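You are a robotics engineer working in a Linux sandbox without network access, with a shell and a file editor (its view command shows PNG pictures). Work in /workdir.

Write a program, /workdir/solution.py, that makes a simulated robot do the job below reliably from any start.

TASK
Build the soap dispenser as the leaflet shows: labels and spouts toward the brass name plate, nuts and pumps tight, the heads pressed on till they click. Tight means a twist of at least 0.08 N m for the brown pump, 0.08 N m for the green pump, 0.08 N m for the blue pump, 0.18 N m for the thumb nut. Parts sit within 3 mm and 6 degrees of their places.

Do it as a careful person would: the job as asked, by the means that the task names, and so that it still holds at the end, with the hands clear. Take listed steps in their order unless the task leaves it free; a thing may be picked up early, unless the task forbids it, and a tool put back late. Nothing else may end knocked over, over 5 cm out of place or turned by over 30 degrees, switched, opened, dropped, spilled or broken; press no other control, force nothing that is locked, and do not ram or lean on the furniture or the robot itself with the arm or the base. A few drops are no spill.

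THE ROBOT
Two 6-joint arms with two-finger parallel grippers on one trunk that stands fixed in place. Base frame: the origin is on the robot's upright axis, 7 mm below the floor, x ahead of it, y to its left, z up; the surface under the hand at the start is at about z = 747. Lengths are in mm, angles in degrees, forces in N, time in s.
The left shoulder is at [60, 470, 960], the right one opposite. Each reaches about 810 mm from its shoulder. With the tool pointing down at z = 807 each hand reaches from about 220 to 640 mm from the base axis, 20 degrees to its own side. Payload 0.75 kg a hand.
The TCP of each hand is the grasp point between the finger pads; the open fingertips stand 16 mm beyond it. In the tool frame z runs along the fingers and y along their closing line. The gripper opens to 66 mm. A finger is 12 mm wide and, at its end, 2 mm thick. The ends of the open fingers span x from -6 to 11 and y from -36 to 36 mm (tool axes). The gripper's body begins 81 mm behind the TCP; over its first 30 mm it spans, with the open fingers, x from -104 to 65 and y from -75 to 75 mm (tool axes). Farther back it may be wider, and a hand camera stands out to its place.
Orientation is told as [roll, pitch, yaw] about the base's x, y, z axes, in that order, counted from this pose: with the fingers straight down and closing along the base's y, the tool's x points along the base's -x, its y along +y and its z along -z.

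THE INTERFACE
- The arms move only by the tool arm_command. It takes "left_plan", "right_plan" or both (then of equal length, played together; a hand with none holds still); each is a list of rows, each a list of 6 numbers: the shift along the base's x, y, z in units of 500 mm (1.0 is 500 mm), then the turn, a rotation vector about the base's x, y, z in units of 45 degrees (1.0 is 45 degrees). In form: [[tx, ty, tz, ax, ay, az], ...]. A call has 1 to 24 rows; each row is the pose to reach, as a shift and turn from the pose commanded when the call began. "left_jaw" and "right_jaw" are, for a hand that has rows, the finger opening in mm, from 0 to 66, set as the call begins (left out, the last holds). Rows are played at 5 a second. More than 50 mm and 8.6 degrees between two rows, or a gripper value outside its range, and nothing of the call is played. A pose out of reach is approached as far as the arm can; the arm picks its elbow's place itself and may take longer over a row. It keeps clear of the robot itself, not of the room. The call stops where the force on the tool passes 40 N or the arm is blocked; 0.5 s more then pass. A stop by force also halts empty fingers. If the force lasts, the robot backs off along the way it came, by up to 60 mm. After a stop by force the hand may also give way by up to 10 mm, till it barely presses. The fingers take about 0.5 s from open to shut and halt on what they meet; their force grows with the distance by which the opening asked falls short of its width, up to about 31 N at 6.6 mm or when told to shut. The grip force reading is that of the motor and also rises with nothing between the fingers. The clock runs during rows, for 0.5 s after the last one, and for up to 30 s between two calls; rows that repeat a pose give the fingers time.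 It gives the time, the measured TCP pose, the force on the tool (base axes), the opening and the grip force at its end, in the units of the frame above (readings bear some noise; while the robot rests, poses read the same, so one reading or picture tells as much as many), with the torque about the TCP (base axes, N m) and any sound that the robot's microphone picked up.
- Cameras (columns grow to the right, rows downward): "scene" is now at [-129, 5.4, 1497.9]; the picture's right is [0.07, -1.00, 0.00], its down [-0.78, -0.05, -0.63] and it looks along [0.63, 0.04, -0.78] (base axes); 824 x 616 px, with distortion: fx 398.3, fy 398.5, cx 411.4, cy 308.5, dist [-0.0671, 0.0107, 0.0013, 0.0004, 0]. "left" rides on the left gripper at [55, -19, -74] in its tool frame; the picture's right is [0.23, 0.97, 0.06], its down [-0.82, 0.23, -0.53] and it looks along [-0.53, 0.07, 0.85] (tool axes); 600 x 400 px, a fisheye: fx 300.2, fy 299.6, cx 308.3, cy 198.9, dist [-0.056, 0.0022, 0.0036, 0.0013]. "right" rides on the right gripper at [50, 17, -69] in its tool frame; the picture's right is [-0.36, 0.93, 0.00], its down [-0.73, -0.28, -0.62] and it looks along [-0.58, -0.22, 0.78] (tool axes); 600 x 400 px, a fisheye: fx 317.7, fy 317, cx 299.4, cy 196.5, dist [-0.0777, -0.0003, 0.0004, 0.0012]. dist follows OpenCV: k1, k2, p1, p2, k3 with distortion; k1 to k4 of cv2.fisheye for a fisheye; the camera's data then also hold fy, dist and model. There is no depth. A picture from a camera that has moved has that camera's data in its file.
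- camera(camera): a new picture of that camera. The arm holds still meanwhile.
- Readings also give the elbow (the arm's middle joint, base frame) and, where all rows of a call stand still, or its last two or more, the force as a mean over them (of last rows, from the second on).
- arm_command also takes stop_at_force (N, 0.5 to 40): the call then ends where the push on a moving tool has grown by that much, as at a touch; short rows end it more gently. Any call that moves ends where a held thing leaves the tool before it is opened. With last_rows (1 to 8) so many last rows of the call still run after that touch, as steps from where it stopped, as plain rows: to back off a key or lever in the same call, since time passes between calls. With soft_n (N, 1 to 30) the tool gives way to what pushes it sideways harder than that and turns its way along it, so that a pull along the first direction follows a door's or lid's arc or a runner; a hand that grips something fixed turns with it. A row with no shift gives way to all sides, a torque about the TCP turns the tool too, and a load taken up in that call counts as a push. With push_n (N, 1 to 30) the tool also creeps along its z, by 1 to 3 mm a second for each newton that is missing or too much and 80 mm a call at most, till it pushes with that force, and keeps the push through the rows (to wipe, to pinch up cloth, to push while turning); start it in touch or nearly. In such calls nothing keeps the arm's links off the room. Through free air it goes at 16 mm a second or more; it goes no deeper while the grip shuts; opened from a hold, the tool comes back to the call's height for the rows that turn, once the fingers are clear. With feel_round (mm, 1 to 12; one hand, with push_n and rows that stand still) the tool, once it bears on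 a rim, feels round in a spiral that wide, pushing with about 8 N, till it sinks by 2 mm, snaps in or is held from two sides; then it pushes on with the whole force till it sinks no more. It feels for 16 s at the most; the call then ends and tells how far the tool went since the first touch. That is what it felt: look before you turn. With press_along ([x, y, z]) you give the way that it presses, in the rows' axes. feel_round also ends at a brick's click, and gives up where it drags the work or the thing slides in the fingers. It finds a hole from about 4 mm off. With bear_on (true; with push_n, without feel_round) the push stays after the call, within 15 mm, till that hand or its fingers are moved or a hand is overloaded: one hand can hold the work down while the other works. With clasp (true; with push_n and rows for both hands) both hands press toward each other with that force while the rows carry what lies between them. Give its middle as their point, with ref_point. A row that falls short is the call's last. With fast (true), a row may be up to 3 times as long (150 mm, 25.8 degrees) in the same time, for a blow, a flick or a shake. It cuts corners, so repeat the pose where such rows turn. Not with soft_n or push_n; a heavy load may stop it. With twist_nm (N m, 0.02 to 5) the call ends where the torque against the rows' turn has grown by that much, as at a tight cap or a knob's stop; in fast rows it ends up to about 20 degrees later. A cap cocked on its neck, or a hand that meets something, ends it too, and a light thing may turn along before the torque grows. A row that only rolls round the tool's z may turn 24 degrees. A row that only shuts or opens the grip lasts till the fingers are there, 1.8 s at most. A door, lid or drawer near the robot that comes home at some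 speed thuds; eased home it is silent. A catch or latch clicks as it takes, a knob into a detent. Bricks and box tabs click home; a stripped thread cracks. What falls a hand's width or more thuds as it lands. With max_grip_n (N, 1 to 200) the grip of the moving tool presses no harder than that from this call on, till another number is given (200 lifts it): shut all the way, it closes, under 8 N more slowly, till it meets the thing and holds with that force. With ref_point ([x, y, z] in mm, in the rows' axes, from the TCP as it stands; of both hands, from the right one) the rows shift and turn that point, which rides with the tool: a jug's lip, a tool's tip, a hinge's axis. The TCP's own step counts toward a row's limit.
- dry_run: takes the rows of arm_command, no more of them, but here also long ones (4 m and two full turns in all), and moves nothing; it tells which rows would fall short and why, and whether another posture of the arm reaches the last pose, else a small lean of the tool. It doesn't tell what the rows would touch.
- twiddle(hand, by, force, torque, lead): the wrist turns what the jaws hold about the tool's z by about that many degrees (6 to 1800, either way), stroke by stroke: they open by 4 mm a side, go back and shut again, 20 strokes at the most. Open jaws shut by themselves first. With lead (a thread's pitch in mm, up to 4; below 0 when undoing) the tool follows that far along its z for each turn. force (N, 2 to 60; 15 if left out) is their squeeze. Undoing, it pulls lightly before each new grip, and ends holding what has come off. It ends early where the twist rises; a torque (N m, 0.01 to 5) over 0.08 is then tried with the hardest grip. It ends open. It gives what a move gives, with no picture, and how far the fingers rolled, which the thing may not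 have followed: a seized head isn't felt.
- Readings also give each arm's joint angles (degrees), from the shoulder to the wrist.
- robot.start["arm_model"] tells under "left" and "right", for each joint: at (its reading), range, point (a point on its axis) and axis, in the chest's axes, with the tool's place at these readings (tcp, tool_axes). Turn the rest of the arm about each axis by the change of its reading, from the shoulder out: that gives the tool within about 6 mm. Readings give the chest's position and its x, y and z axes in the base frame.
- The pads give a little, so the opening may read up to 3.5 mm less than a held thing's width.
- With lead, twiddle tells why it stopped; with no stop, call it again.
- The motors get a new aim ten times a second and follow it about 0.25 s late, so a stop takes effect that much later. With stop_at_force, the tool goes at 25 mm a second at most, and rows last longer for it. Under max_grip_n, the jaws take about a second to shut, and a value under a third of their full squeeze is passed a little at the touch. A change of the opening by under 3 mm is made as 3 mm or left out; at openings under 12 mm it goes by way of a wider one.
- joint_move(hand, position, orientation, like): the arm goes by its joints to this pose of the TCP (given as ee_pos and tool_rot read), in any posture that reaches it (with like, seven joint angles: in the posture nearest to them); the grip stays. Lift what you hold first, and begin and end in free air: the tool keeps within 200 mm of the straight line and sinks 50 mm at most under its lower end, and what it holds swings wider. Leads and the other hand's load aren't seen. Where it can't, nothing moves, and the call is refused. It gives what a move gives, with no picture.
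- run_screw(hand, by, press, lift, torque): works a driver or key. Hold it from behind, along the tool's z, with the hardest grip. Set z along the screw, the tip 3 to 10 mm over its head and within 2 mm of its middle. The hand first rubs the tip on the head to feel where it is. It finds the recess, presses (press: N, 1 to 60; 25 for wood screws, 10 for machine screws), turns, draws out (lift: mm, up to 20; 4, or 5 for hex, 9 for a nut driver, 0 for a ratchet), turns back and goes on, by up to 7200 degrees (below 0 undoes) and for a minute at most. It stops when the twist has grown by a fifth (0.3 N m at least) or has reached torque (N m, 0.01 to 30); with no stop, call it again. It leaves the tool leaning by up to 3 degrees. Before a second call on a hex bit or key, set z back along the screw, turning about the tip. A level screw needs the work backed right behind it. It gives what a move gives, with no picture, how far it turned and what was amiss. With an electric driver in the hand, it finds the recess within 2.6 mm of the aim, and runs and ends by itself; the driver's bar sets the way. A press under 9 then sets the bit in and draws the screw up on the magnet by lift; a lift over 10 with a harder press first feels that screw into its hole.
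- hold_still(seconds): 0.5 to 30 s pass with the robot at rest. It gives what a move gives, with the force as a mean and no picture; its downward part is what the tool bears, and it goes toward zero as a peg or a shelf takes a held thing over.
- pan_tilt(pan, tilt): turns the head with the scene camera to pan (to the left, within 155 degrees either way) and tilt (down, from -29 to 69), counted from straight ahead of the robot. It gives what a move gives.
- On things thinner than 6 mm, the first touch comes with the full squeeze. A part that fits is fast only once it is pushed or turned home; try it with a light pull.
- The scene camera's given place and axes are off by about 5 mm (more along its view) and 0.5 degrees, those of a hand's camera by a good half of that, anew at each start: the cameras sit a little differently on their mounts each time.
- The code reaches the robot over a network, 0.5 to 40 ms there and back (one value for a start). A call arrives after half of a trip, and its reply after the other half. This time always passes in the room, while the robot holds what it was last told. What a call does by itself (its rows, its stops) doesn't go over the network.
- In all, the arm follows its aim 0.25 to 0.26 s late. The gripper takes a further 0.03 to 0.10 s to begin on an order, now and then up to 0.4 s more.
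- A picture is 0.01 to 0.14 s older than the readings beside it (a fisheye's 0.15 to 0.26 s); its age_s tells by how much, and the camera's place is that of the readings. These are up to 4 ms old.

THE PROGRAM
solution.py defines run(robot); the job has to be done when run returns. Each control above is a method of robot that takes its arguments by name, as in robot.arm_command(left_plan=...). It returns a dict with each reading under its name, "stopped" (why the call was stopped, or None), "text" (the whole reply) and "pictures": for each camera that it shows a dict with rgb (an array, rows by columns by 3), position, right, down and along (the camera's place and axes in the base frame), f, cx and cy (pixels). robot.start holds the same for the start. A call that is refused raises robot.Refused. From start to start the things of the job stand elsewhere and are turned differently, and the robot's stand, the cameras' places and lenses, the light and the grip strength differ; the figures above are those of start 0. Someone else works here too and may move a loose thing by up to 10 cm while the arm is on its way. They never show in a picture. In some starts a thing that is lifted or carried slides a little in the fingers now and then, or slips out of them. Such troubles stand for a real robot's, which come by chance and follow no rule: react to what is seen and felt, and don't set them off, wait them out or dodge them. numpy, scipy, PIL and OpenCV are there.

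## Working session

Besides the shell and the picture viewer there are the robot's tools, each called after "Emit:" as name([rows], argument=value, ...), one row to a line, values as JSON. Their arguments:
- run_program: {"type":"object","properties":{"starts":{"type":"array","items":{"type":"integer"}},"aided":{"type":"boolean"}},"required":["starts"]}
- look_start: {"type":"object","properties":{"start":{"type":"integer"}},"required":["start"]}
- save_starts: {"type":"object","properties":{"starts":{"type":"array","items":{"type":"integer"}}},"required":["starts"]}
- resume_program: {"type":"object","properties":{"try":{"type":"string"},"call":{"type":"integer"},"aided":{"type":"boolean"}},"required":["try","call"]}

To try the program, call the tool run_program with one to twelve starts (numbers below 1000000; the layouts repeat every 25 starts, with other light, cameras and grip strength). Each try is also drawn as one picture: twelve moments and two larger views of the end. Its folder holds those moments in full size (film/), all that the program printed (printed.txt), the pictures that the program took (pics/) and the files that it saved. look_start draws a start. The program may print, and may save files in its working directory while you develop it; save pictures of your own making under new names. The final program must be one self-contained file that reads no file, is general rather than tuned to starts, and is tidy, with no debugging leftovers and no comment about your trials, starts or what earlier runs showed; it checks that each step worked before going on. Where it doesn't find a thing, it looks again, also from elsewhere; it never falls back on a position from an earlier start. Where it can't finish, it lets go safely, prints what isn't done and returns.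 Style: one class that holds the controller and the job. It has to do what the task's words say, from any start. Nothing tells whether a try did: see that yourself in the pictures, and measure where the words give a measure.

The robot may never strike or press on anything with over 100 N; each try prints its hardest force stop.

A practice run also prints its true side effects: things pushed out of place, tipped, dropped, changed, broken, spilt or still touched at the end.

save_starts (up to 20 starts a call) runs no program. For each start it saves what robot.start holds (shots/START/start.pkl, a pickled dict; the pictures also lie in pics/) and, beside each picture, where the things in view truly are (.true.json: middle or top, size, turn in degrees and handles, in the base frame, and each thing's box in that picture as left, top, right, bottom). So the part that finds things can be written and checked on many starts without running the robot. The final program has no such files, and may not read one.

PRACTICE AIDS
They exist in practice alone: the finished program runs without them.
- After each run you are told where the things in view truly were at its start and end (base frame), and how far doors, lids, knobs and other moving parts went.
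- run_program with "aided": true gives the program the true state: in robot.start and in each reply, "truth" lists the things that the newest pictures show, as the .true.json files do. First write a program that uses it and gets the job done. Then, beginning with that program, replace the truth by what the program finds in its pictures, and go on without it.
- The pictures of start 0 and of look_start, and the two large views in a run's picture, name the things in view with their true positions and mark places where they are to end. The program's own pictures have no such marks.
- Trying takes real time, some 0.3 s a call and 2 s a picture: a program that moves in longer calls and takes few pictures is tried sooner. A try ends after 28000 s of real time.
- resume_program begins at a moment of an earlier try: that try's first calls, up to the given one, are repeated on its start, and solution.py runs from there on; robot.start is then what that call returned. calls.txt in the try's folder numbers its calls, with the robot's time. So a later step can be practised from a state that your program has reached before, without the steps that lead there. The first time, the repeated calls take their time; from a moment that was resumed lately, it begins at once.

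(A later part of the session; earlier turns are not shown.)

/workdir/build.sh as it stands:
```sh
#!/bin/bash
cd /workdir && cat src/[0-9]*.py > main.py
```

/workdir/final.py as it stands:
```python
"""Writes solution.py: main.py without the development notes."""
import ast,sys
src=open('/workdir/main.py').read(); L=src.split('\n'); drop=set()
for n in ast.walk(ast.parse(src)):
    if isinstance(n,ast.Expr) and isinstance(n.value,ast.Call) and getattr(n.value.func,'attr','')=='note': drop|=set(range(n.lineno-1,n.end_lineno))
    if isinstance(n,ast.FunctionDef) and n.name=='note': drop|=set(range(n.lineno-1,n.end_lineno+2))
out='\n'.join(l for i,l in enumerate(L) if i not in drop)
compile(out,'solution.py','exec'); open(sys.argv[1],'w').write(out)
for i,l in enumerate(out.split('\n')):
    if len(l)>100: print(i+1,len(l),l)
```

```bash
cd /workdir; cat dev/dry.py dev/t50.py; cat dev/wrap.py; cat ex/job.py ex/one.py ex/common.py
```

```text
from util import *
import traceback
class Dry(Dispenser):
    def note(s,w,*a):
        if w=='move': s.out.append(f"{short(a[0])}{a[1].name[0]}{a[2]:.1f}"); s.moves+=1
        if w=='site': s.out.append(f'site{a[0]:.0f}{a[1][:2].astype(int)}{a[2]:.1f}')
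        if w=='trouble': s.out.append('TROUBLE('+str(sys.exc_info()[1])+')')
    def look(s,arm=None):
        s.looks+=1
        for t in s.things: t.fit=t.trust=.8
    def play(s,arm,path,jaw=None,force=None,**o):
        arm.joints=np.array(path[-1]); s.rows+=len(path)+3.5
        if force is not None and force[2]<-16 and s.current.kind=="head": s.current.fast=True
        if jaw is not None: s.reading[arm.name+'_opening']=jaw
        return False
    def roll(s,arm,angle,*a,**o): arm.joints=np.r_[arm.joints[:5],min(angle,160)]; return True
    def jaw(s,arm,o): s.reading[arm.name+'_opening']=o or arm.grip.width-1
    def survey(s): pass
    def twist(s,arm): return .4
    def seated(s,t): return True
if __name__=='__main__':
  import io,contextlib
  for i in map(int,sys.argv[2:]):
    d=surveyed(i); d.__class__=Dry; d.out=[]; d.looks=d.rows=d.moves=0; d.robot=Record(Refused=KeyError); d.random=np.random.default_rng(int(sys.argv[1])); t0=time.time()
    for t in [d.base]+d.bottles: t.votes[0]+=1000
    with contextlib.redirect_stdout(io.StringIO()):
        try: d.build()
        except Exception: d.out.append(traceback.format_exc())
    print(i,'OK' if all(t.done for t in d.parts) else 'FAIL',f'cpu {time.time()-t0:.0f} moves {d.moves} rows {d.rows:.0f}',' '.join(d.out)[:420],flush=True)
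    topmap(d,f'/tmp/top{i}.png')
from dry import *
d,truth=load(sys.argv[1]); d.__class__=Dry; d.out=[]; d.looks=d.rows=d.moves=0
d.mishaps=3; t=[x for x in d.things if x.name==sys.argv[2]][0]
print(d.pose(t), t.trust, t.upset, t.votes)
print([(u['name'],u['centre'],u['yaw'],u['tilt']) for u in truth.values() if kind_of(u['name']) in (t.kind,'rest','base','stand')])
topmap(d)
for a in d.arms:
    g,c=d.takings(a,t,t.grips,d.obstacles(t)); print(a.name,len(g),c[:5])
    g,c=d.takings(a,t,pinches(t),d.obstacles(t)); print(a.name,'pinch',len(g),c[:5])
print('access',d.access(t,d.obstacles(t)), 'blocker', getattr(d.blocker(t,()),'name',None))
sp,c=d.free_spots(t,t.rests[:1],d.reserved+[placed(STAND_PLACE,d.home)]); print('spots',len(sp))
m=d.plan_relay(t,t.rests[:1],()); print('relay',m and m.cost)
m=d.plan_tug(t); print('tug',m and m.cost)


# ---- development wrapper (not part of the final program)
import sys, pickle, time, os, traceback
sys.path.insert(0, '/workdir/dev')
np.set_printoptions(precision=1, suppress=True, linewidth=200)


LIMITS = [14, 3300]


class Counter:
    def __init__(s, robot, n=0):
        s.r, s.n, s.start, s.Refused, s.truth, s.log = robot, n, robot.start, robot.Refused, {}, []
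        s.keep(robot.start)

    def keep(s, o):
        s.seen = o.get('truth', [])
        for t in s.seen:
            key = t['name']
            if 'nut' in key:
                old = [k for k in s.truth if 'nut' in k]
                old.sort(key=lambda k: length(np.subtract(s.truth[k]['centre'], t['centre'])))
                key = 'nut%d' % len(old) if not old or (len(old) < 2 and length(np.subtract(s.truth[old[0]]['centre'], t['centre'])) > 20) else old[0]
            s.truth[key] = t

    def __getattr__(s, name):
        if name.startswith('__'): raise AttributeError(name)
        def f(**k):
            o = getattr(s.r, name)(**k); s.n += 1; s.keep(o)
            s.log.append((s.n, name, {a: b for a, b in k.items()}, {a: b for a, b in o.items() if a != 'pictures'}))
            if o.get('stopped'): print(f'[{s.n}] {name} stopped:', o['stopped'])
            snd = [l for l in o.get('text', '').split('\n') if 'sound' in l or 'heard' in l]
            if snd: print(f'[{s.n}]', *snd)
            return o
        return f


class Dev(Dispenser):
    def say(s, *a):
        print(f'[{s.robot.n}]', *[np.round(x, 1) if isinstance(x, (float, np.floating)) else x for x in a])

    def note(s, w, *a):
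        import util
        if w == 'look':
            v = a[0]; nm = v.arm.name if v.arm else 'scene'
            os.makedirs('o', exist_ok=True)
            cv2.imwrite(f'o/{s.robot.n:04d}.jpg', util.overlay(s, v, 1.5), [cv2.IMWRITE_JPEG_QUALITY, 85])
            pickle.dump((s.robot.n, nm, v.pose, {t.name: s.pose(t) for t in s.known()}, [(s.tool(a), s.opening(a)) for a in s.arms], (v.arm.camera if v.arm else s.scene).tint, s.deck_contrast), open('looks.pkl', 'ab'))
            s.say(nm, ' '.join(f"{util.short(t)}{'?' * (not t.trust)}{t.fit * 100:.0f}" for t in s.known() if t.fit or not t.trust))
        elif w == 'seek':
            if a[2] > .4: s.say('  seek', a[0].name, a[1][:3, 3].round(), (100 * np.array(a[2:])).astype(int))
        elif w == 'begin':
            nm = util.short(a[0])[:-1]
            if not s.mishaps: s.say('BEGIN', a[0].name, 't', s.reading['t']); s.save(nm + 'x' * os.path.exists(nm + '.pkl'))
        elif w == 'trouble':
            s.troubles = getattr(s, 'troubles', 0) + 1; assert s.troubles < LIMITS[0] and s.reading['t'] < LIMITS[1]
            s.say('TROUBLE', ' < '.join(f.name for f in traceback.extract_tb(sys.exc_info()[2])[:0:-1])); s.save(f'trouble{s.robot.n}')
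        elif w == 'jump':
            s.say('  jump', a[0].name, np.array(a[2:]))
        else:
            s.say(w, *[x.name if hasattr(x, 'name') else x for x in a])
            t = a[0] if w == 'seated' else ([x.load for x in s.arms if x.load] + [None])[0] if w in ('sunk', 'pressed', 'line') else None
            if t and s.robot.truth: s.say('   truly', s.truly(t))

    def report(s):
        import util
        m, med, E = util.compare(s, list(s.robot.truth.values()))
        s.say('errors', m, 'median', med, ' '.join(f'{util.short(t)}{e}' for t, e in E if abs(e).max() > 2.5))

    def truly(s, t):
        import util
        T = list(s.robot.truth.values()); B = util.true_pose([u for u in T if 'base' in u['name']][0])
        B[:3, :3] = s.base.pose[:3, :3] if length(gap(B, s.base.pose)[3:]) < 1.5 else B[:3, :3]
        c = [u for u in T + s.robot.seen if util.kind_of(u['name']) == t.kind and util.colour_of(u['name']) in (None, t.paint)]
        u = min(c, key=lambda u: length(util.true_pose(u)[:3, 3] - s.pose(t)[:3, 3]))
        g = gap(invert(B) @ util.true_pose(u), t.seat); m = {'nut': 1e-9, 'pump': 1e-9, 'bar': 180}.get(t.kind, 360)
        return np.r_[g[:3], u['tilt'], (g[5] + m / 2) % m - m / 2]

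    def verdict(s):
        import util
        E = [(t, s.truly(t)) for t in s.parts if t.mounted]
        s.say('VERDICT', sum(t.done for t in s.parts), 'done', 'worst', np.max([[length(e[:3]), length(e[3:])] for t, e in E] + [[0, 0]], 0), ' '.join(f'{util.short(t)}{e}' for t, e in E if length(e[:3]) > 2.2 or length(e[3:]) > 3.5))

    def save(s, name):
        r, s.robot = s.robot, None
        rd, s.reading = s.reading, {k: v for k, v in s.reading.items() if k not in ('pictures', 'truth')}
        kept = [(t, t.grips) for t in s.things]; images = [(a.view, a.view.image) for a in s.arms]
        views = [t.views for t in s.things]
        for t in s.things: t.grips, t.views = None, []
        for v, im in images: v.image = np.zeros(im.shape[:2] + (0,))
        pickle.dump((r.n, r.truth, vars(s)), open(f'{name}.pkl', 'wb'))
        for (t, g), v in zip(kept, views): t.grips, t.views = g, v
        s.robot, s.reading = r, rd
        s.say('checkpoint', name)


def run(robot):
    t0 = time.time(); out, sys.stdout = sys.stdout, open('dev.txt', 'w', buffering=1)
    if RESUME:
        n, truth, state = pickle.load(open(RESUME, 'rb'))
        d = Dev.__new__(Dev); vars(d).update(state); d.robot = Counter(robot, n); d.robot.truth = truth
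        import util; util.upgrade(d)
    else:
        d = Dev(Counter(robot)); pickle.dump(robot.start, open('start.pkl', 'wb'))
    try:
        experiment(d)
    except Exception:
        traceback.print_exc(file=sys.stdout); d.save('crash')
    pickle.dump(d.robot.log, open('log.pkl', 'wb'))
    print('calls', d.robot.n, 'real', round(time.time() - t0), 'sim', d.reading['t'], 'cpu', round(time.process_time())); sys.stdout = out
def experiment(d):
    if d.home is not None: d.__class__ = type('R', (Dev,), dict(survey=lambda s: 0))
    if any(p.mounted for p in d.parts):
        d.assemble()
        for step in (d.recover, d.overview, d.restore_stand, d.overview): d.attempt(step)
    else: d.build()
    if d.robot.truth: d.verdict()
def experiment(d):
    if 'trouble' in RESUME: d.attempt(d.recover)
    p=d.current if not d.current.done else [p for p in d.parts if not p.done][0]
    d.attempt(d.install,p); d.attempt(d.recover); d.verdict()
def tr(d,name):
    return [(t['centre'],t['yaw'],t['tilt']) for t in d.robot.seen if t['name']==name]
def state(d,a,txt=''):
    r=d.reading; d.say(txt,'t',r['t'],'F',r[a.name+'_force'],'T',r[a.name+'_wrist_torque'],'open',r[a.name+'_opening'])
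def extra(d):
    d.say([l for l in d.reading['text'].split('\n') if not l.startswith(('left','right','chest','head','t:'))])
```

```bash
cd /workdir; ls runs | grep 046; ls runs/046*/ | head -30; cat runs/046*/printed.txt | head -60; cat sm; python final.py /tmp/final.py; wc /tmp/final.py
```

```text
046_start126
046_start134
runs/046_start126/:
calls.txt
film.png
printed.txt
solution.py

runs/046_start134/:
calls.txt
film.png
printed.txt
solution.py
Trouble: the first nut isn't where it was
The dispenser is built.
The dispenser is built.
#!/bin/bash
# sm run : verdicts and troubles
for d in $(ls -d runs/$1_start* | sort -V); do r=$(basename $d); echo "== $r $(grep VERDICT $d/dev.txt | tr -s ' ' | cut -c1-150) $(grep -c Traceback $d/dev.txt)"; grep -A1 '^Trouble' $d/dev.txt | grep -v '^--' | paste - - | sed -E 's/Trouble: (.*)\t(\[[0-9]+\]) TROUBLE (.*)/\2 \1 | \3/; s/; the commanded pose is now the measured one//; s/ < /</g' | uniq -c -f1 | tr -s ' ' | cut -c1-170; done
  2354  13988 117354 /tmp/final.py
```

```bash
cd /workdir; ./build.sh; python final.py solution.py; python -m py_compile solution.py; mkdir -p keep; cp -r src keep/src_054
```

```text
(no output)
```

Emit:
run_program(starts=[160,161,162,163,164,165,166,167,168,169,170,171])

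```text
start 160: the program ran to its end; ended at 2015 s after 890 calls; force stops 0; side effects: none; picture: runs/054_start160/film.png
truly, at the start (base frame, mm): dispenser base middle [439.0, -3.0, 798.0], turned -114.0 degrees; brown bottle middle [325.0, 539.0, 798.0], turned 49.0 degrees; green bottle middle [428.0, 308.0, 798.0], turned -149.0 degrees; blue bottle middle [527.0, 260.0, 798.0], turned -101.0 degrees; lock bar middle [237.0, 299.0, 754.0], turned -79.0 degrees; brown pump middle [603.0, 152.0, 753.0], turned -128.0 degrees; brown pump head middle [468.0, -281.0, 747.0], turned -4.0 degrees; green pump middle [457.0, -175.0, 753.0], turned 39.0 degrees; green pump head middle [423.0, -373.0, 747.0], turned 156.0 degrees; blue pump middle [356.0, -284.0, 753.0], turned 80.0 degrees; blue pump head middle [577.0, 5.0, 747.0], turned -160.0 degrees; thumb nut middle [568.0, -114.0, 745.0], turned -45.0 degrees; thumb nut middle [310.0, -127.0, 745.0], turned -13.0 degrees; pump stand middle [605.0, -283.0, 792.0], turned -105.0 degrees; bar rest middle [238.0, 304.0, 744.0], turned -73.0 degrees
truly, at the end (base frame, mm): dispenser base middle [376.0, 65.0, 798.0], turned -115.0 degrees; brown bottle middle [402.0, 122.0, 810.0], turned -117.0 degrees; green bottle middle [376.0, 66.0, 810.0], turned -115.0 degrees; blue bottle middle [350.0, 9.0, 810.0], turned -117.0 degrees; lock bar middle [377.0, 65.0, 847.0], turned -115.0 degrees; brown pump middle [402.0, 122.0, 826.0], turned 120.0 degrees; brown pump head middle [392.0, 126.0, 893.0], turned -115.0 degrees; green pump middle [376.0, 66.0, 826.0], turned -173.0 degrees; green pump head middle [365.0, 71.0, 893.0], turned -114.0 degrees; blue pump middle [350.0,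 9.0, 826.0], turned -23.0 degrees; blue pump head middle [340.0, 14.0, 893.0], turned -116.0 degrees; thumb nut middle [425.0, 171.0, 858.0], turned -166.0 degrees; thumb nut middle [328.0, -40.0, 858.0], turned 125.0 degrees; bar rest middle [238.0, 304.0, 744.0], turned -73.0 degrees
The dispenser is built.

start 161: the simulator could not run this start; take another

start 162: the program ran to its end; ended at 2707 s after 1300 calls; force stops 0; side effects: none; picture: runs/054_start162/film.png
truly, at the start (base frame, mm): dispenser base middle [523.0, 13.0, 800.0], turned -139.0 degrees; brown bottle middle [454.0, 315.0, 801.0], turned 131.0 degrees; green bottle middle [477.0, 214.0, 801.0], turned 100.0 degrees; blue bottle middle [529.0, 496.0, 801.0], turned 164.0 degrees; lock bar middle [334.0, 279.0, 757.0], turned -108.0 degrees; brown pump middle [470.0, -361.0, 756.0], turned -136.0 degrees; brown pump head middle [645.0, -198.0, 750.0], turned -145.0 degrees; green pump middle [291.0, -77.0, 756.0], turned -127.0 degrees; green pump head middle [668.0, -254.0, 750.0], turned -124.0 degrees; blue pump middle [628.0, -372.0, 756.0], turned 49.0 degrees; blue pump head middle [405.0, 136.0, 750.0], turned -117.0 degrees; thumb nut middle [363.0, -469.0, 748.0], turned -169.0 degrees; thumb nut middle [346.0, -82.0, 748.0], turned 87.0 degrees; pump stand middle [526.0, -302.0, 795.0], turned -103.0 degrees; bar rest middle [336.0, 282.0, 747.0], turned -95.0 degrees
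truly, at the end (base frame, mm): dispenser base middle [432.0, 116.0, 800.0], turned -139.0 degrees; brown bottle middle [478.0, 157.0, 813.0], turned -138.0 degrees; green bottle middle [432.0, 117.0, 813.0], turned -141.0 degrees; blue bottle middle [385.0, 76.0, 813.0], turned -140.0 degrees; lock bar middle [431.0, 117.0, 850.0], turned -139.0 degrees; brown pump middle [478.0, 157.0, 829.0], turned 35.0 degrees; brown pump head middle [470.0, 166.0, 896.0], turned -139.0 degrees; green pump middle [432.0, 117.0, 829.0], turned -136.0 degrees; green pump head middle [424.0, 126.0, 896.0], turned -140.0 degrees; blue pump middle [385.0, 76.0, 829.0], turned -149.0 degrees; blue pump head middle [377.0, 84.0, 896.0], turned -138.0 degrees; thumb nut middle [519.0, 193.0, 861.0], turned 121.0 degrees; thumb nut middle [344.0, 40.0, 861.0], turned -141.0 degrees; bar rest middle [336.0, 282.0, 747.0], turned -95.0 degrees; pump stand middle [525.0, -303.0, 795.0], turned -103.0 degrees
Trouble: the grip missed the brown pump
Trouble: the first nut has slid in the fingers
Trouble: the second nut isn't where it was
Trouble: the left hand has come down on something
The dispenser is built.

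start 163: the program ran to its end; ended at 4956 s after 2602 calls; force stops 0; side effects: none; picture: runs/054_start163/film.png
truly, at the start (base frame, mm): dispenser base middle [460.0, 57.0, 810.0], turned 10.0 degrees; brown bottle middle [525.0, 184.0, 811.0], turned 177.0 degrees; green bottle middle [420.0, 382.0, 811.0], turned -120.0 degrees; blue bottle middle [523.0, 277.0, 811.0], turned -96.0 degrees; lock bar middle [289.0, 245.0, 767.0], turned -80.0 degrees; brown pump middle [729.0, -207.0, 766.0], turned 6.0 degrees; brown pump head middle [535.0, -380.0, 760.0], turned 127.0 degrees; green pump middle [692.0, -381.0, 766.0], turned 129.0 degrees; green pump head middle [308.0, -105.0, 760.0], turned -125.0 degrees; blue pump middle [578.0, -296.0, 766.0], turned -20.0 degrees; blue pump head middle [416.0, -254.0, 760.0], turned 89.0 degrees; thumb nut middle [333.0, -368.0, 758.0], turned 175.0 degrees; thumb nut middle [406.0, -113.0, 758.0], turned -115.0 degrees; pump stand middle [658.0, -226.0, 805.0], turned -51.0 degrees; bar rest middle [292.0, 246.0, 757.0], turned -91.0 degrees
truly, at the end (base frame, mm): dispenser base middle [372.0, 61.0, 810.0], turned 29.0 degrees; brown bottle middle [318.0, 31.0, 823.0], turned 29.0 degrees; green bottle middle [372.0, 61.0, 823.0], turned 29.0 degrees; blue bottle middle [426.0, 91.0, 823.0], turned 30.0 degrees; lock bar middle [373.0, 60.0, 867.0], turned 30.0 degrees; brown pump middle [471.0, -114.0, 765.0], turned -178.0 degrees; brown pump head middle [535.0, -380.0, 760.0], turned 127.0 degrees; green pump middle [692.0, -381.0, 766.0], turned 129.0 degrees; green pump head middle [308.0, -105.0, 760.0], turned -125.0 degrees; blue pump middle [578.0, -296.0, 766.0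], turned -20.0 degrees; blue pump head middle [416.0, -254.0, 760.0], turned 89.0 degrees; thumb nut middle [473.0, 118.0, 872.0], turned -103.0 degrees; thumb nut middle [469.0, 437.0, 758.0], turned 38.0 degrees; bar rest middle [291.0, 246.0, 757.0], turned -91.0 degrees
Trouble: no grip brings the first nut to its place
Trouble: no grip brings the second nut to its place
Trouble: no grip brings the second nut to its place
Trouble: no grip brings the second nut to its place
Trouble: no grip brings the second nut to its place
Trouble: no grip brings the second nut to its place
Trouble: no grip brings the second nut to its place
Trouble: no grip brings the second nut to its place
Trouble: no grip brings the second nut to its place
Trouble: no grip brings the second nut to its place
Trouble: no grip brings the second nut to its place
Trouble: no grip brings the second nut to its place
Trouble: no grip brings the second nut to its place
Trouble: no grip brings the second nut to its place
Trouble: no grip brings the second nut to its place
Trouble: no grip brings the second nut to its place
Trouble: no grip brings the second nut to its place
Trouble: no grip brings the second nut to its place
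Trouble: no grip brings the second nut to its place
Not done: second nut, brown pump, green pump, blue pump, brown head, green head, blue head

start 164: the program ran to its end; ended at 2356 s after 1087 calls; force stops 0; side effects: none; picture: runs/054_start164/film.png
truly, at the start (base frame, mm): dispenser base middle [500.0, 146.0, 800.0], turned -95.0 degrees; brown bottle middle [524.0, 345.0, 800.0], turned 85.0 degrees; green bottle middle [600.0, 183.0, 800.0], turned -126.0 degrees; blue bottle middle [595.0, 376.0, 800.0], turned 79.0 degrees; lock bar middle [325.0, 423.0, 756.0], turned 106.0 degrees; brown pump middle [500.0, -78.0, 755.0], turned -112.0 degrees; brown pump head middle [345.0, -110.0, 749.0], turned 55.0 degrees; green pump middle [647.0, 69.0, 755.0], turned -66.0 degrees; green pump head middle [301.0, 88.0, 749.0], turned 77.0 degrees; blue pump middle [403.0, 0.0, 755.0], turned -46.0 degrees; blue pump head middle [438.0, -98.0, 749.0], turned -176.0 degrees; thumb nut middle [273.0, -38.0, 747.0], turned -133.0 degrees; thumb nut middle [302.0, -195.0, 747.0], turned -38.0 degrees; bar rest middle [324.0, 421.0, 746.0], turned -100.0 degrees; pump stand middle [528.0, -178.0, 794.0], turned -94.0 degrees; leaflet middle [765.0, 133.0, 871.0], turned -82.0 degrees
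truly, at the end (base frame, mm): dispenser base middle [470.0, 155.0, 800.0], turned -110.0 degrees; brown bottle middle [492.0, 213.0, 812.0], turned -112.0 degrees; green bottle middle [471.0, 156.0, 812.0], turned -111.0 degrees; blue bottle middle [449.0, 97.0, 812.0], turned -112.0 degrees; lock bar middle [470.0, 156.0, 849.0], turned 70.0 degrees; brown pump middle [492.0, 213.0, 828.0], turned 75.0 degrees; brown pump head middle [481.0, 217.0, 895.0], turned -110.0 degrees; green pump middle [471.0, 156.0, 828.0], turned -107.0 degrees; green pump head middle [459.0, 160.0, 895.0], turned -110.0 degrees; blue pump middle [449.0, 97.0, 828.0], turned -102.0 degrees; blue pump head middle [438.0, 101.0, 895.0], turned -109.0 degrees; thumb nut middle [510.0, 264.0, 860.0], turned -95.0 degrees; thumb nut middle [431.0, 46.0, 860.0], turned 117.0 degrees; bar rest middle [324.0, 421.0, 746.0], turned -100.0 degrees
Trouble: the brown pump isn't where it was
Trouble: the blue head has slid in the fingers
The dispenser is built.

start 165: the program ran to its end; ended at 2510 s after 1196 calls; force stops 0; side effects: none; picture: runs/054_start165/film.png
truly, at the start (base frame, mm): dispenser base middle [521.0, -6.0, 801.0], turned 39.0 degrees; brown bottle middle [509.0, 308.0, 801.0], turned 26.0 degrees; green bottle middle [558.0, 166.0, 801.0], turned -127.0 degrees; blue bottle middle [624.0, 336.0, 801.0], turned -12.0 degrees; lock bar middle [331.0, 279.0, 757.0], turned -41.0 degrees; brown pump middle [609.0, -171.0, 756.0], turned -33.0 degrees; brown pump head middle [463.0, -314.0, 750.0], turned 38.0 degrees; green pump middle [406.0, -449.0, 756.0], turned -105.0 degrees; green pump head middle [377.0, -200.0, 750.0], turned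 152.0 degrees; blue pump middle [648.0, -439.0, 755.0], turned -79.0 degrees; blue pump head middle [367.0, -350.0, 750.0], turned 72.0 degrees; thumb nut middle [585.0, -471.0, 748.0], turned -152.0 degrees; thumb nut middle [305.0, 84.0, 748.0], turned 147.0 degrees; bar rest middle [334.0, 274.0, 747.0], turned -60.0 degrees; pump stand middle [611.0, -294.0, 795.0], turned -70.0 degrees
truly, at the end (base frame, mm): dispenser base middle [384.0, 54.0, 801.0], turned 36.0 degrees; brown bottle middle [333.0, 17.0, 813.0], turned 34.0 degrees; green bottle middle [384.0, 53.0, 813.0], turned 34.0 degrees; blue bottle middle [434.0, 90.0, 813.0], turned 34.0 degrees; lock bar middle [385.0, 54.0, 850.0], turned -145.0 degrees; brown pump middle [333.0, 17.0, 829.0], turned -33.0 degrees; brown pump head middle [340.0, 8.0, 896.0], turned 36.0 degrees; green pump middle [384.0, 53.0, 829.0], turned -66.0 degrees; green pump head middle [390.0, 44.0, 896.0], turned 34.0 degrees; blue pump middle [434.0, 90.0, 829.0], turned 179.0 degrees; blue pump head middle [441.0, 80.0, 896.0], turned 36.0 degrees; thumb nut middle [478.0, 121.0, 861.0], turned 177.0 degrees; thumb nut middle [289.0, -14.0, 861.0], turned 172.0 degrees; bar rest middle [334.0, 274.0, 747.0], turned -60.0 degrees; coffee spoon middle [191.0, 838.0, 756.0], turned -79.0 degrees
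Trouble: the first nut has slid in the fingers
Trouble: the first nut isn't where it was
Trouble: the first nut has slid in the fingers
The dispenser is built.

start 166: the program ran to its end; ended at 2600 s after 1259 calls; force stops 0; side effects: none; picture: runs/054_start166/film.png
truly, at the start (base frame, mm): dispenser base middle [446.0, 85.0, 806.0], turned -172.0 degrees; brown bottle middle [771.0, 318.0, 806.0], turned 67.0 degrees; green bottle middle [569.0, 339.0, 806.0], turned 128.0 degrees; blue bottle middle [687.0, 230.0, 806.0], turned -17.0 degrees; lock bar middle [454.0, 380.0, 762.0], turned 117.0 degrees; brown pump middle [553.0, -80.0, 761.0], turned 33.0 degrees; brown pump head middle [361.0, -187.0, 755.0], turned 153.0 degrees; green pump middle [536.0, -165.0, 761.0], turned 82.0 degrees; green pump head middle [355.0, -85.0, 755.0], turned -39.0 degrees; blue pump middle [369.0, -321.0, 761.0], turned -162.0 degrees; blue pump head middle [260.0, -154.0, 755.0], turned -44.0 degrees; thumb nut middle [387.0, 187.0, 753.0], turned 24.0 degrees; thumb nut middle [308.0, -35.0, 753.0], turned -16.0 degrees; pump stand middle [495.0, -243.0, 800.0], turned -97.0 degrees
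truly, at the end (base frame, mm): dispenser base middle [405.0, 120.0, 806.0], turned -155.0 degrees; brown bottle middle [461.0, 146.0, 818.0], turned -156.0 degrees; green bottle middle [405.0, 120.0, 818.0], turned -157.0 degrees; blue bottle middle [349.0, 94.0, 818.0], turned -157.0 degrees; lock bar middle [405.0, 120.0, 856.0], turned -155.0 degrees; brown pump middle [461.0, 146.0, 835.0], turned 58.0 degrees; brown pump head middle [456.0, 156.0, 901.0], turned -153.0 degrees; green pump middle [405.0, 120.0, 835.0], turned 30.0 degrees; green pump head middle [400.0, 131.0, 901.0], turned -154.0 degrees; blue pump middle [349.0, 94.0, 835.0], turned -137.0 degrees; blue pump head middle [344.0, 105.0, 901.0], turned -155.0 degrees; thumb nut middle [510.0, 169.0, 867.0], turned 31.0 degrees; thumb nut middle [300.0, 71.0, 867.0], turned -70.0 degrees; bar rest middle [453.0, 382.0, 752.0], turned -81.0 degrees; pump stand middle [491.0, -242.0, 800.0], turned -97.0 degrees
Trouble: the grip missed the second nut
Trouble: the left hand can't reach its goal
The dispenser is built.

start 167: the simulator could not run this start; take another

start 168: the program ran to its end; ended at 2380 s after 1110 calls; force stops 0; side effects: none; picture: runs/054_start168/film.png
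truly, at the start (base frame, mm): dispenser base middle [425.0, 1.0, 802.0], turned -101.0 degrees; brown bottle middle [307.0, -72.0, 803.0], turned 134.0 degrees; green bottle middle [449.0, 209.0, 803.0], turned -89.0 degrees; blue bottle middle [520.0, 191.0, 803.0], turned 147.0 degrees; lock bar middle [320.0, 217.0, 759.0], turned -105.0 degrees; brown pump middle [290.0, -457.0, 758.0], turned 52.0 degrees; brown pump head middle [320.0, -139.0, 752.0], turned 114.0 degrees; green pump middle [440.0, -565.0, 758.0], turned -142.0 degrees; green pump head middle [241.0, -51.0, 752.0], turned 172.0 degrees; blue pump middle [525.0, -376.0, 758.0], turned 36.0 degrees; blue pump head middle [378.0, -474.0, 752.0], turned -142.0 degrees; thumb nut middle [299.0, -295.0, 750.0], turned -8.0 degrees; thumb nut middle [616.0, -444.0, 750.0], turned 13.0 degrees; bar rest middle [320.0, 217.0, 749.0], turned -96.0 degrees; pump stand middle [487.0, -385.0, 797.0], turned -92.0 degrees
truly, at the end (base frame, mm): dispenser base middle [361.0, -95.0, 802.0], turned -69.0 degrees; brown bottle middle [339.0, -36.0, 815.0], turned -69.0 degrees; green bottle middle [361.0, -94.0, 815.0], turned -71.0 degrees; blue bottle middle [383.0, -152.0, 815.0], turned -71.0 degrees; lock bar middle [361.0, -94.0, 852.0], turned 111.0 degrees; brown pump middle [339.0, -36.0, 831.0], turned -147.0 degrees; brown pump head middle [328.0, -41.0, 898.0], turned -68.0 degrees; green pump middle [361.0, -94.0, 831.0], turned 24.0 degrees; green pump head middle [350.0, -99.0, 898.0], turned -69.0 degrees; blue pump middle [383.0, -152.0, 831.0], turned -47.0 degrees; blue pump head middle [372.0, -157.0, 898.0], turned -69.0 degrees; thumb nut middle [320.0, 14.0, 863.0], turned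 25.0 degrees; thumb nut middle [403.0, -203.0, 863.0], turned 33.0 degrees; pump stand middle [488.0, -386.0, 797.0], turned -92.0 degrees; bar rest middle [320.0, 217.0, 749.0], turned -96.0 degrees
The dispenser is built.

start 169: the program ran to its end; ended at 2268 s after 1051 calls; force stops 0; side effects: none; picture: runs/054_start169/film.png
truly, at the start (base frame, mm): dispenser base middle [448.0, -1.0, 795.0], turned -13.0 degrees; brown bottle middle [331.0, 215.0, 795.0], turned 179.0 degrees; green bottle middle [395.0, 99.0, 795.0], turned 96.0 degrees; blue bottle middle [624.0, 392.0, 795.0], turned -64.0 degrees; lock bar middle [446.0, 333.0, 751.0], turned 90.0 degrees; brown pump middle [597.0, -376.0, 750.0], turned 16.0 degrees; brown pump head middle [287.0, -383.0, 744.0], turned 41.0 degrees; green pump middle [495.0, -301.0, 750.0], turned -179.0 degrees; green pump head middle [613.0, 67.0, 744.0], turned -69.0 degrees; blue pump middle [306.0, -214.0, 750.0], turned 76.0 degrees; blue pump head middle [462.0, 151.0, 744.0], turned -93.0 degrees; thumb nut middle [398.0, -235.0, 742.0], turned 106.0 degrees; thumb nut middle [355.0, -131.0, 742.0], turned 47.0 degrees; bar rest middle [441.0, 332.0, 741.0], turned -92.0 degrees; pump stand middle [539.0, -256.0, 789.0], turned -81.0 degrees; leaflet middle [794.0, 12.0, 867.0], turned -100.0 degrees
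truly, at the end (base frame, mm): dispenser base middle [353.0, -52.0, 795.0], turned -34.0 degrees; brown bottle middle [302.0, -17.0, 807.0], turned -36.0 degrees; green bottle middle [353.0, -52.0, 807.0], turned -36.0 degrees; blue bottle middle [405.0, -88.0, 807.0], turned -35.0 degrees; lock bar middle [354.0, -52.0, 844.0], turned -35.0 degrees; brown pump middle [302.0, -17.0, 823.0], turned -120.0 degrees; brown pump head middle [296.0, -27.0, 890.0], turned -34.0 degrees; green pump middle [353.0, -52.0, 823.0], turned -151.0 degrees; green pump head middle [347.0, -62.0, 890.0], turned -34.0 degrees; blue pump middle [405.0, -88.0, 823.0], turned -105.0 degrees; blue pump head middle [398.0, -98.0, 890.0], turned -34.0 degrees; thumb nut middle [258.0, 13.0, 855.0], turned -38.0 degrees; thumb nut middle [449.0, -118.0, 855.0], turned -58.0 degrees; bar rest middle [441.0, 332.0, 741.0], turned -92.0 degrees
Trouble: the right hand has come down on something
Trouble: the right hand has come down on something
The dispenser is built.

start 170: the program ran to its end; ended at 2291 s after 1046 calls; force stops 1, the hardest at 40 N; side effects: none; picture: runs/054_start170/film.png
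truly, at the start (base frame, mm): dispenser base middle [418.0, 103.0, 798.0], turned -60.0 degrees; brown bottle middle [489.0, 168.0, 799.0], turned 39.0 degrees; green bottle middle [427.0, 406.0, 799.0], turned -28.0 degrees; blue bottle middle [242.0, 230.0, 799.0], turned -81.0 degrees; lock bar middle [281.0, 435.0, 755.0], turned 80.0 degrees; brown pump middle [385.0, -144.0, 754.0], turned -42.0 degrees; brown pump head middle [560.0, 142.0, 748.0], turned -148.0 degrees; green pump middle [516.0, -281.0, 754.0], turned -71.0 degrees; green pump head middle [272.0, 84.0, 748.0], turned -56.0 degrees; blue pump middle [382.0, -64.0, 754.0], turned 9.0 degrees; blue pump head middle [339.0, 20.0, 748.0], turned -171.0 degrees; thumb nut middle [469.0, -112.0, 746.0], turned 34.0 degrees; thumb nut middle [564.0, 68.0, 746.0], turned 155.0 degrees; bar rest middle [281.0, 441.0, 745.0], turned -110.0 degrees; pump stand middle [616.0, -109.0, 793.0], turned -80.0 degrees
truly, at the end (base frame, mm): dispenser base middle [381.0, 164.0, 798.0], turned -79.0 degrees; brown bottle middle [369.0, 225.0, 811.0], turned -81.0 degrees; green bottle middle [381.0, 164.0, 811.0], turned -80.0 degrees; blue bottle middle [392.0, 103.0, 811.0], turned -81.0 degrees; lock bar middle [381.0, 164.0, 848.0], turned 101.0 degrees; brown pump middle [369.0, 225.0, 827.0], turned 31.0 degrees; brown pump head middle [357.0, 222.0, 894.0], turned -79.0 degrees; green pump middle [381.0, 164.0, 827.0], turned -150.0 degrees; green pump head middle [369.0, 161.0, 894.0], turned -79.0 degrees; blue pump middle [392.0, 103.0, 827.0], turned -79.0 degrees; blue pump head middle [381.0, 100.0, 894.0], turned -79.0 degrees; thumb nut middle [403.0, 50.0, 859.0], turned 5.0 degrees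; thumb nut middle [359.0, 277.0, 859.0], turned -65.0 degrees; bar rest middle [281.0, 441.0, 745.0], turned -110.0 degrees
Trouble: the right arm was stopped: stopped in row 2 (right hand): the force on the tool passed its limit at 40 N (the readings are from after the stop); the commanded pose is now the measured one
Trouble: the first nut won't go in
The dispenser is built.

start 171: the program ran to its end; ended at 2123 s after 960 calls; force stops 0; side effects: none; picture: runs/054_start171/film.png
truly, at the start (base frame, mm): dispenser base middle [482.0, 9.0, 806.0], turned -89.0 degrees; brown bottle middle [527.0, 200.0, 806.0], turned 123.0 degrees; green bottle middle [552.0, 434.0, 806.0], turned -133.0 degrees; blue bottle middle [284.0, 245.0, 806.0], turned 137.0 degrees; lock bar middle [415.0, 311.0, 762.0], turned -98.0 degrees; brown pump middle [668.0, -30.0, 761.0], turned 73.0 degrees; brown pump head middle [505.0, -253.0, 755.0], turned -93.0 degrees; green pump middle [411.0, -202.0, 761.0], turned 155.0 degrees; green pump head middle [407.0, -335.0, 755.0], turned -140.0 degrees; blue pump middle [344.0, -255.0, 761.0], turned -33.0 degrees; blue pump head middle [705.0, -386.0, 755.0], turned 138.0 degrees; thumb nut middle [533.0, -351.0, 753.0], turned 170.0 degrees; thumb nut middle [481.0, -364.0, 753.0], turned -119.0 degrees; bar rest middle [410.0, 314.0, 752.0], turned -102.0 degrees; pump stand middle [628.0, -230.0, 800.0], turned -57.0 degrees
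truly, at the end (base frame, mm): dispenser base middle [323.0, -6.0, 806.0], turned -83.0 degrees; brown bottle middle [315.0, 56.0, 818.0], turned -84.0 degrees; green bottle middle [323.0, -6.0, 818.0], turned -84.0 degrees; blue bottle middle [330.0, -67.0, 818.0], turned -85.0 degrees; lock bar middle [322.0, -5.0, 856.0], turned -83.0 degrees; brown pump middle [315.0, 56.0, 835.0], turned -150.0 degrees; brown pump head middle [303.0, 54.0, 902.0], turned -83.0 degrees; green pump middle [323.0, -6.0, 835.0], turned -174.0 degrees; green pump head middle [311.0, -7.0, 902.0], turned -83.0 degrees; blue pump middle [330.0, -67.0, 835.0], turned -65.0 degrees; blue pump head middle [318.0, -69.0, 902.0], turned -84.0 degrees; thumb nut middle [309.0, 109.0, 867.0], turned 128.0 degrees; thumb nut middle [337.0, -121.0, 867.0], turned -148.0 degrees; bar rest middle [410.0, 314.0, 752.0], turned -102.0 degrees
The dispenser is built.
```

```bash
cd /workdir; ls runs/054_start163 runs/054_start163/* | head -40; wc -l runs/054_start163/calls.txt
```

```text
runs/054_start163/calls.txt
runs/054_start163/film.png
runs/054_start163/printed.txt
runs/054_start163/solution.py

runs/054_start163:
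calls.txt
film
film.png
pics
printed.txt
solution.py

runs/054_start163/film:
00_0s.png
01_129s.png
02_251s.png
03_517s.png
04_1012s.png
05_1385s.png
06_1908s.png
07_2347s.png
08_3201s.png
09_4375s.png
10_4849s.png
11_4956s.png

runs/054_start163/pics:
000_left.json
000_left.png
000_right.json
000_right.png
000_scene.json
000_scene.png
006_scene.json
006_scene.png
008_left.json
008_left.png
012_left.json
012_left.png
2602 runs/054_start163/calls.txt
```

View /workdir/runs/054_start163/film.png

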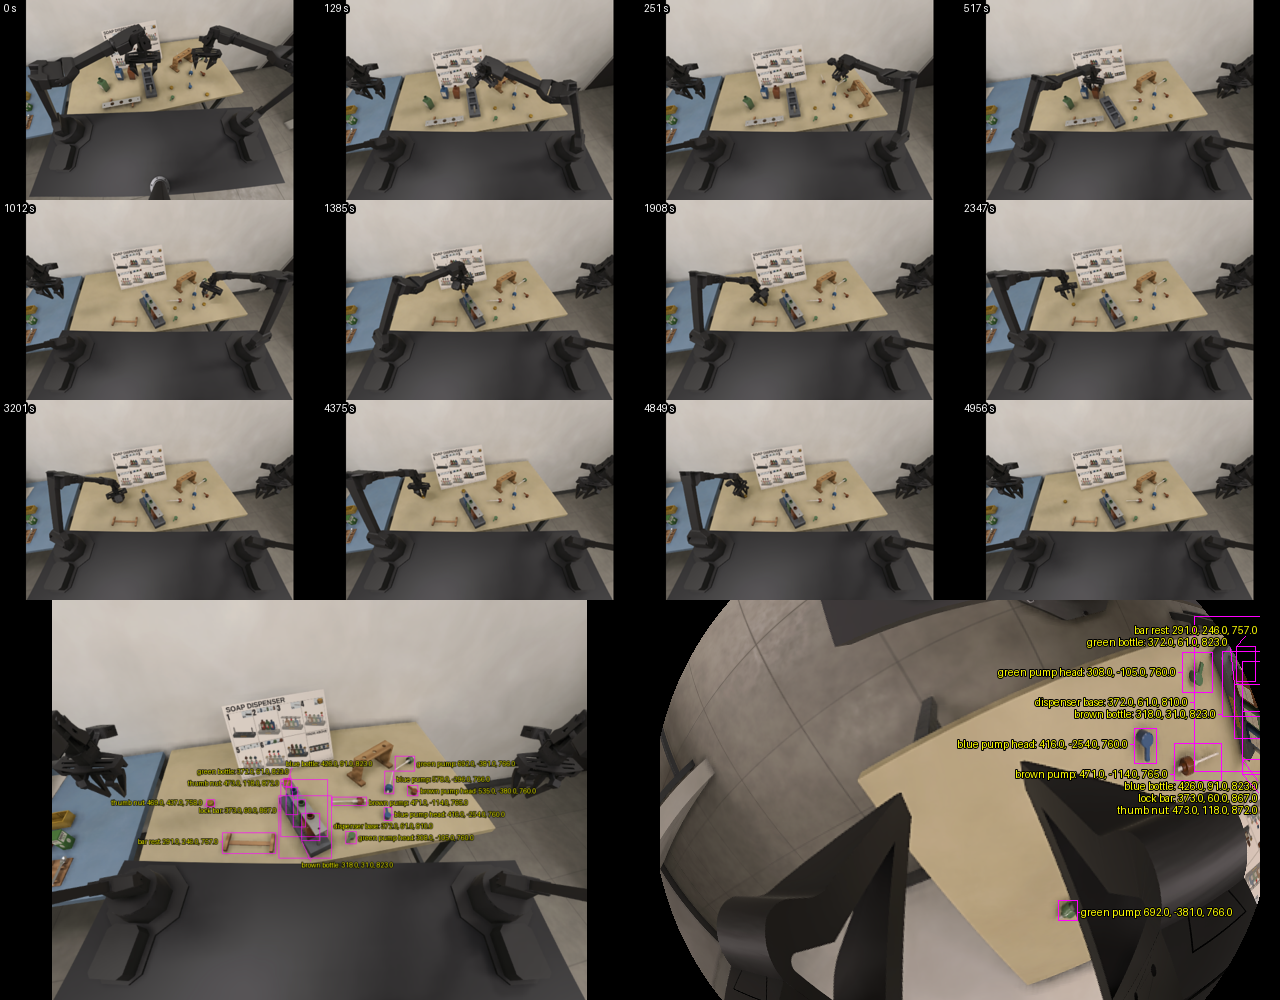

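```bash
cd /workdir; ls runs/054_start163/pics | wc -l; ls runs/054_start163/pics | grep png | tr '\n' ' ' | cut -c1-3000; sed -n 1,5p runs/054_start163/calls.txt | cut -c1-200; ls -la --time-style=full-iso runs/054_start16*/printed.txt
```

```text
1280
000_left.png 000_right.png 000_scene.png 006_scene.png 008_left.png 012_left.png 016_left.png 019_left.png 022_left.png 025_left.png 031_right.png 034_right.png 037_right.png 040_right.png 043_right.png 045_right.png 050_right.png 055_right.png 062_right.png 071_right.png 079_right.png 083_right.png 088_right.png 097_right.png 1002_left.png 1004_left.png 100_right.png 1010_left.png 1012_left.png 1019_left.png 1022_left.png 1024_left.png 1026_left.png 1035_left.png 1037_left.png 1044_left.png 1047_left.png 1051_left.png 1059_left.png 1062_left.png 1069_left.png 1071_left.png 1073_left.png 1081_left.png 1083_left.png 1090_left.png 1092_left.png 1094_left.png 1096_left.png 109_right.png 1102_left.png 1104_left.png 1111_left.png 1114_left.png 1116_left.png 111_right.png 1127_left.png 1129_left.png 1136_left.png 1139_left.png 113_right.png 1142_left.png 1144_left.png 1150_left.png 1152_left.png 1159_left.png 1162_left.png 1164_left.png 1170_left.png 1172_left.png 1179_left.png 1181_left.png 1183_left.png 1186_left.png 1192_left.png 1195_left.png 1202_left.png 1205_left.png 1207_left.png 120_right.png 1214_left.png 1217_left.png 1224_left.png 1226_left.png 1228_left.png 1234_left.png 1236_left.png 1243_left.png 1246_left.png 1249_left.png 1251_left.png 1257_left.png 1259_left.png 1267_left.png 1269_left.png 1271_left.png 1277_left.png 1279_left.png 1287_left.png 1289_left.png 128_right.png 1291_left.png 1300_left.png 1302_left.png 1309_left.png 1311_left.png 1313_left.png 1321_left.png 1323_left.png 1330_left.png 1332_left.png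 1334_left.png 1341_left.png 1343_left.png 1351_left.png 1354_left.png 1356_left.png 1358_left.png 1364_left.png 1366_left.png 1373_left.png 1375_left.png 1377_left.png 1383_left.png 1385_left.png 138_right.png 1392_left.png 1394_left.png 1396_left.png 1402_left.png 1405_left.png 1412_left.png 1414_left.png 1417_left.png 1426_left.png 1429_left.png 1437_left.png 1439_left.png 1441_left.png 1447_left.png 1449_left.png 144_left.png 1456_left.png 1459_left.png 1462_left.png 1464_left.png 146_left.png 1471_left.png 1473_left.png 1480_left.png 1483_left.png 1487_left.png 1493_left.png 1495_left.png 1502_left.png 1504_left.png 1506_left.png 1513_left.png 1515_left.png 1522_left.png 1525_left.png 1527_left.png 1535_left.png 1537_left.png 1546_left.png 1548_left.png 1550_left.png 1556_left.png 1560_left.png 1568_left.png 1571_left.png 1574_left.png 1576_left.png 1586_left.png 1589_left.png 1596_left.png 1599_left.png 159_left.png 1601_left.png 1608_left.png 1610_left.png 1617_left.png 1619_left.png 161_left.png 1621_left.png 1628_left.png 1632_left.png 1641_left.png 1644_left.png 1647_left.png 164_left.png 1654_left.png 1656_left.png 1664_left.png 1666_left.png 1668_left.png 166_left.png 1676_left.png 1678_left.png 1685_left.png 1688_left.png 1690_left.png 1692_left.png 1698_left.png 1700_left.png 1707_left.png 1709_left.png 1711_left.png 1720_left.png 1722_left.png 1729_left.png 1732_left.png 1734_left.png 1741_left.png 1743_left.png 174
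1 1.3 s pan_tilt
2 3.8 s arm_command
3 6.4 s arm_command
4 9.3 s arm_command
5 9.4 s camera
-rw-r--r-- 1 agent agent   24 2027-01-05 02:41:35.852752884 +0000 runs/054_start160/printed.txt
-rw-r--r-- 1 agent agent    0 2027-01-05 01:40:30.695790173 +0000 runs/054_start161/printed.txt
-rw-r--r-- 1 agent agent  204 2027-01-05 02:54:10.344784707 +0000 runs/054_start162/printed.txt
-rw-r--r-- 1 agent agent 1078 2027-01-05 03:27:37.948869385 +0000 runs/054_start163/printed.txt
-rw-r--r-- 1 agent agent  114 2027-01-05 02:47:43.156768376 +0000 runs/054_start164/printed.txt
-rw-r--r-- 1 agent agent  160 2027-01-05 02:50:53.560776407 +0000 runs/054_start165/printed.txt
-rw-r--r-- 1 agent agent  108 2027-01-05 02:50:43.692775991 +0000 runs/054_start166/printed.txt
-rw-r--r-- 1 agent agent    0 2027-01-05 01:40:33.112598396 +0000 runs/054_start167/printed.txt
-rw-r--r-- 1 agent agent   24 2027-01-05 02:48:24.216770108 +0000 runs/054_start168/printed.txt
-rw-r--r-- 1 agent agent  126 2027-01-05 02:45:59.060763986 +0000 runs/054_start169/printed.txt
```

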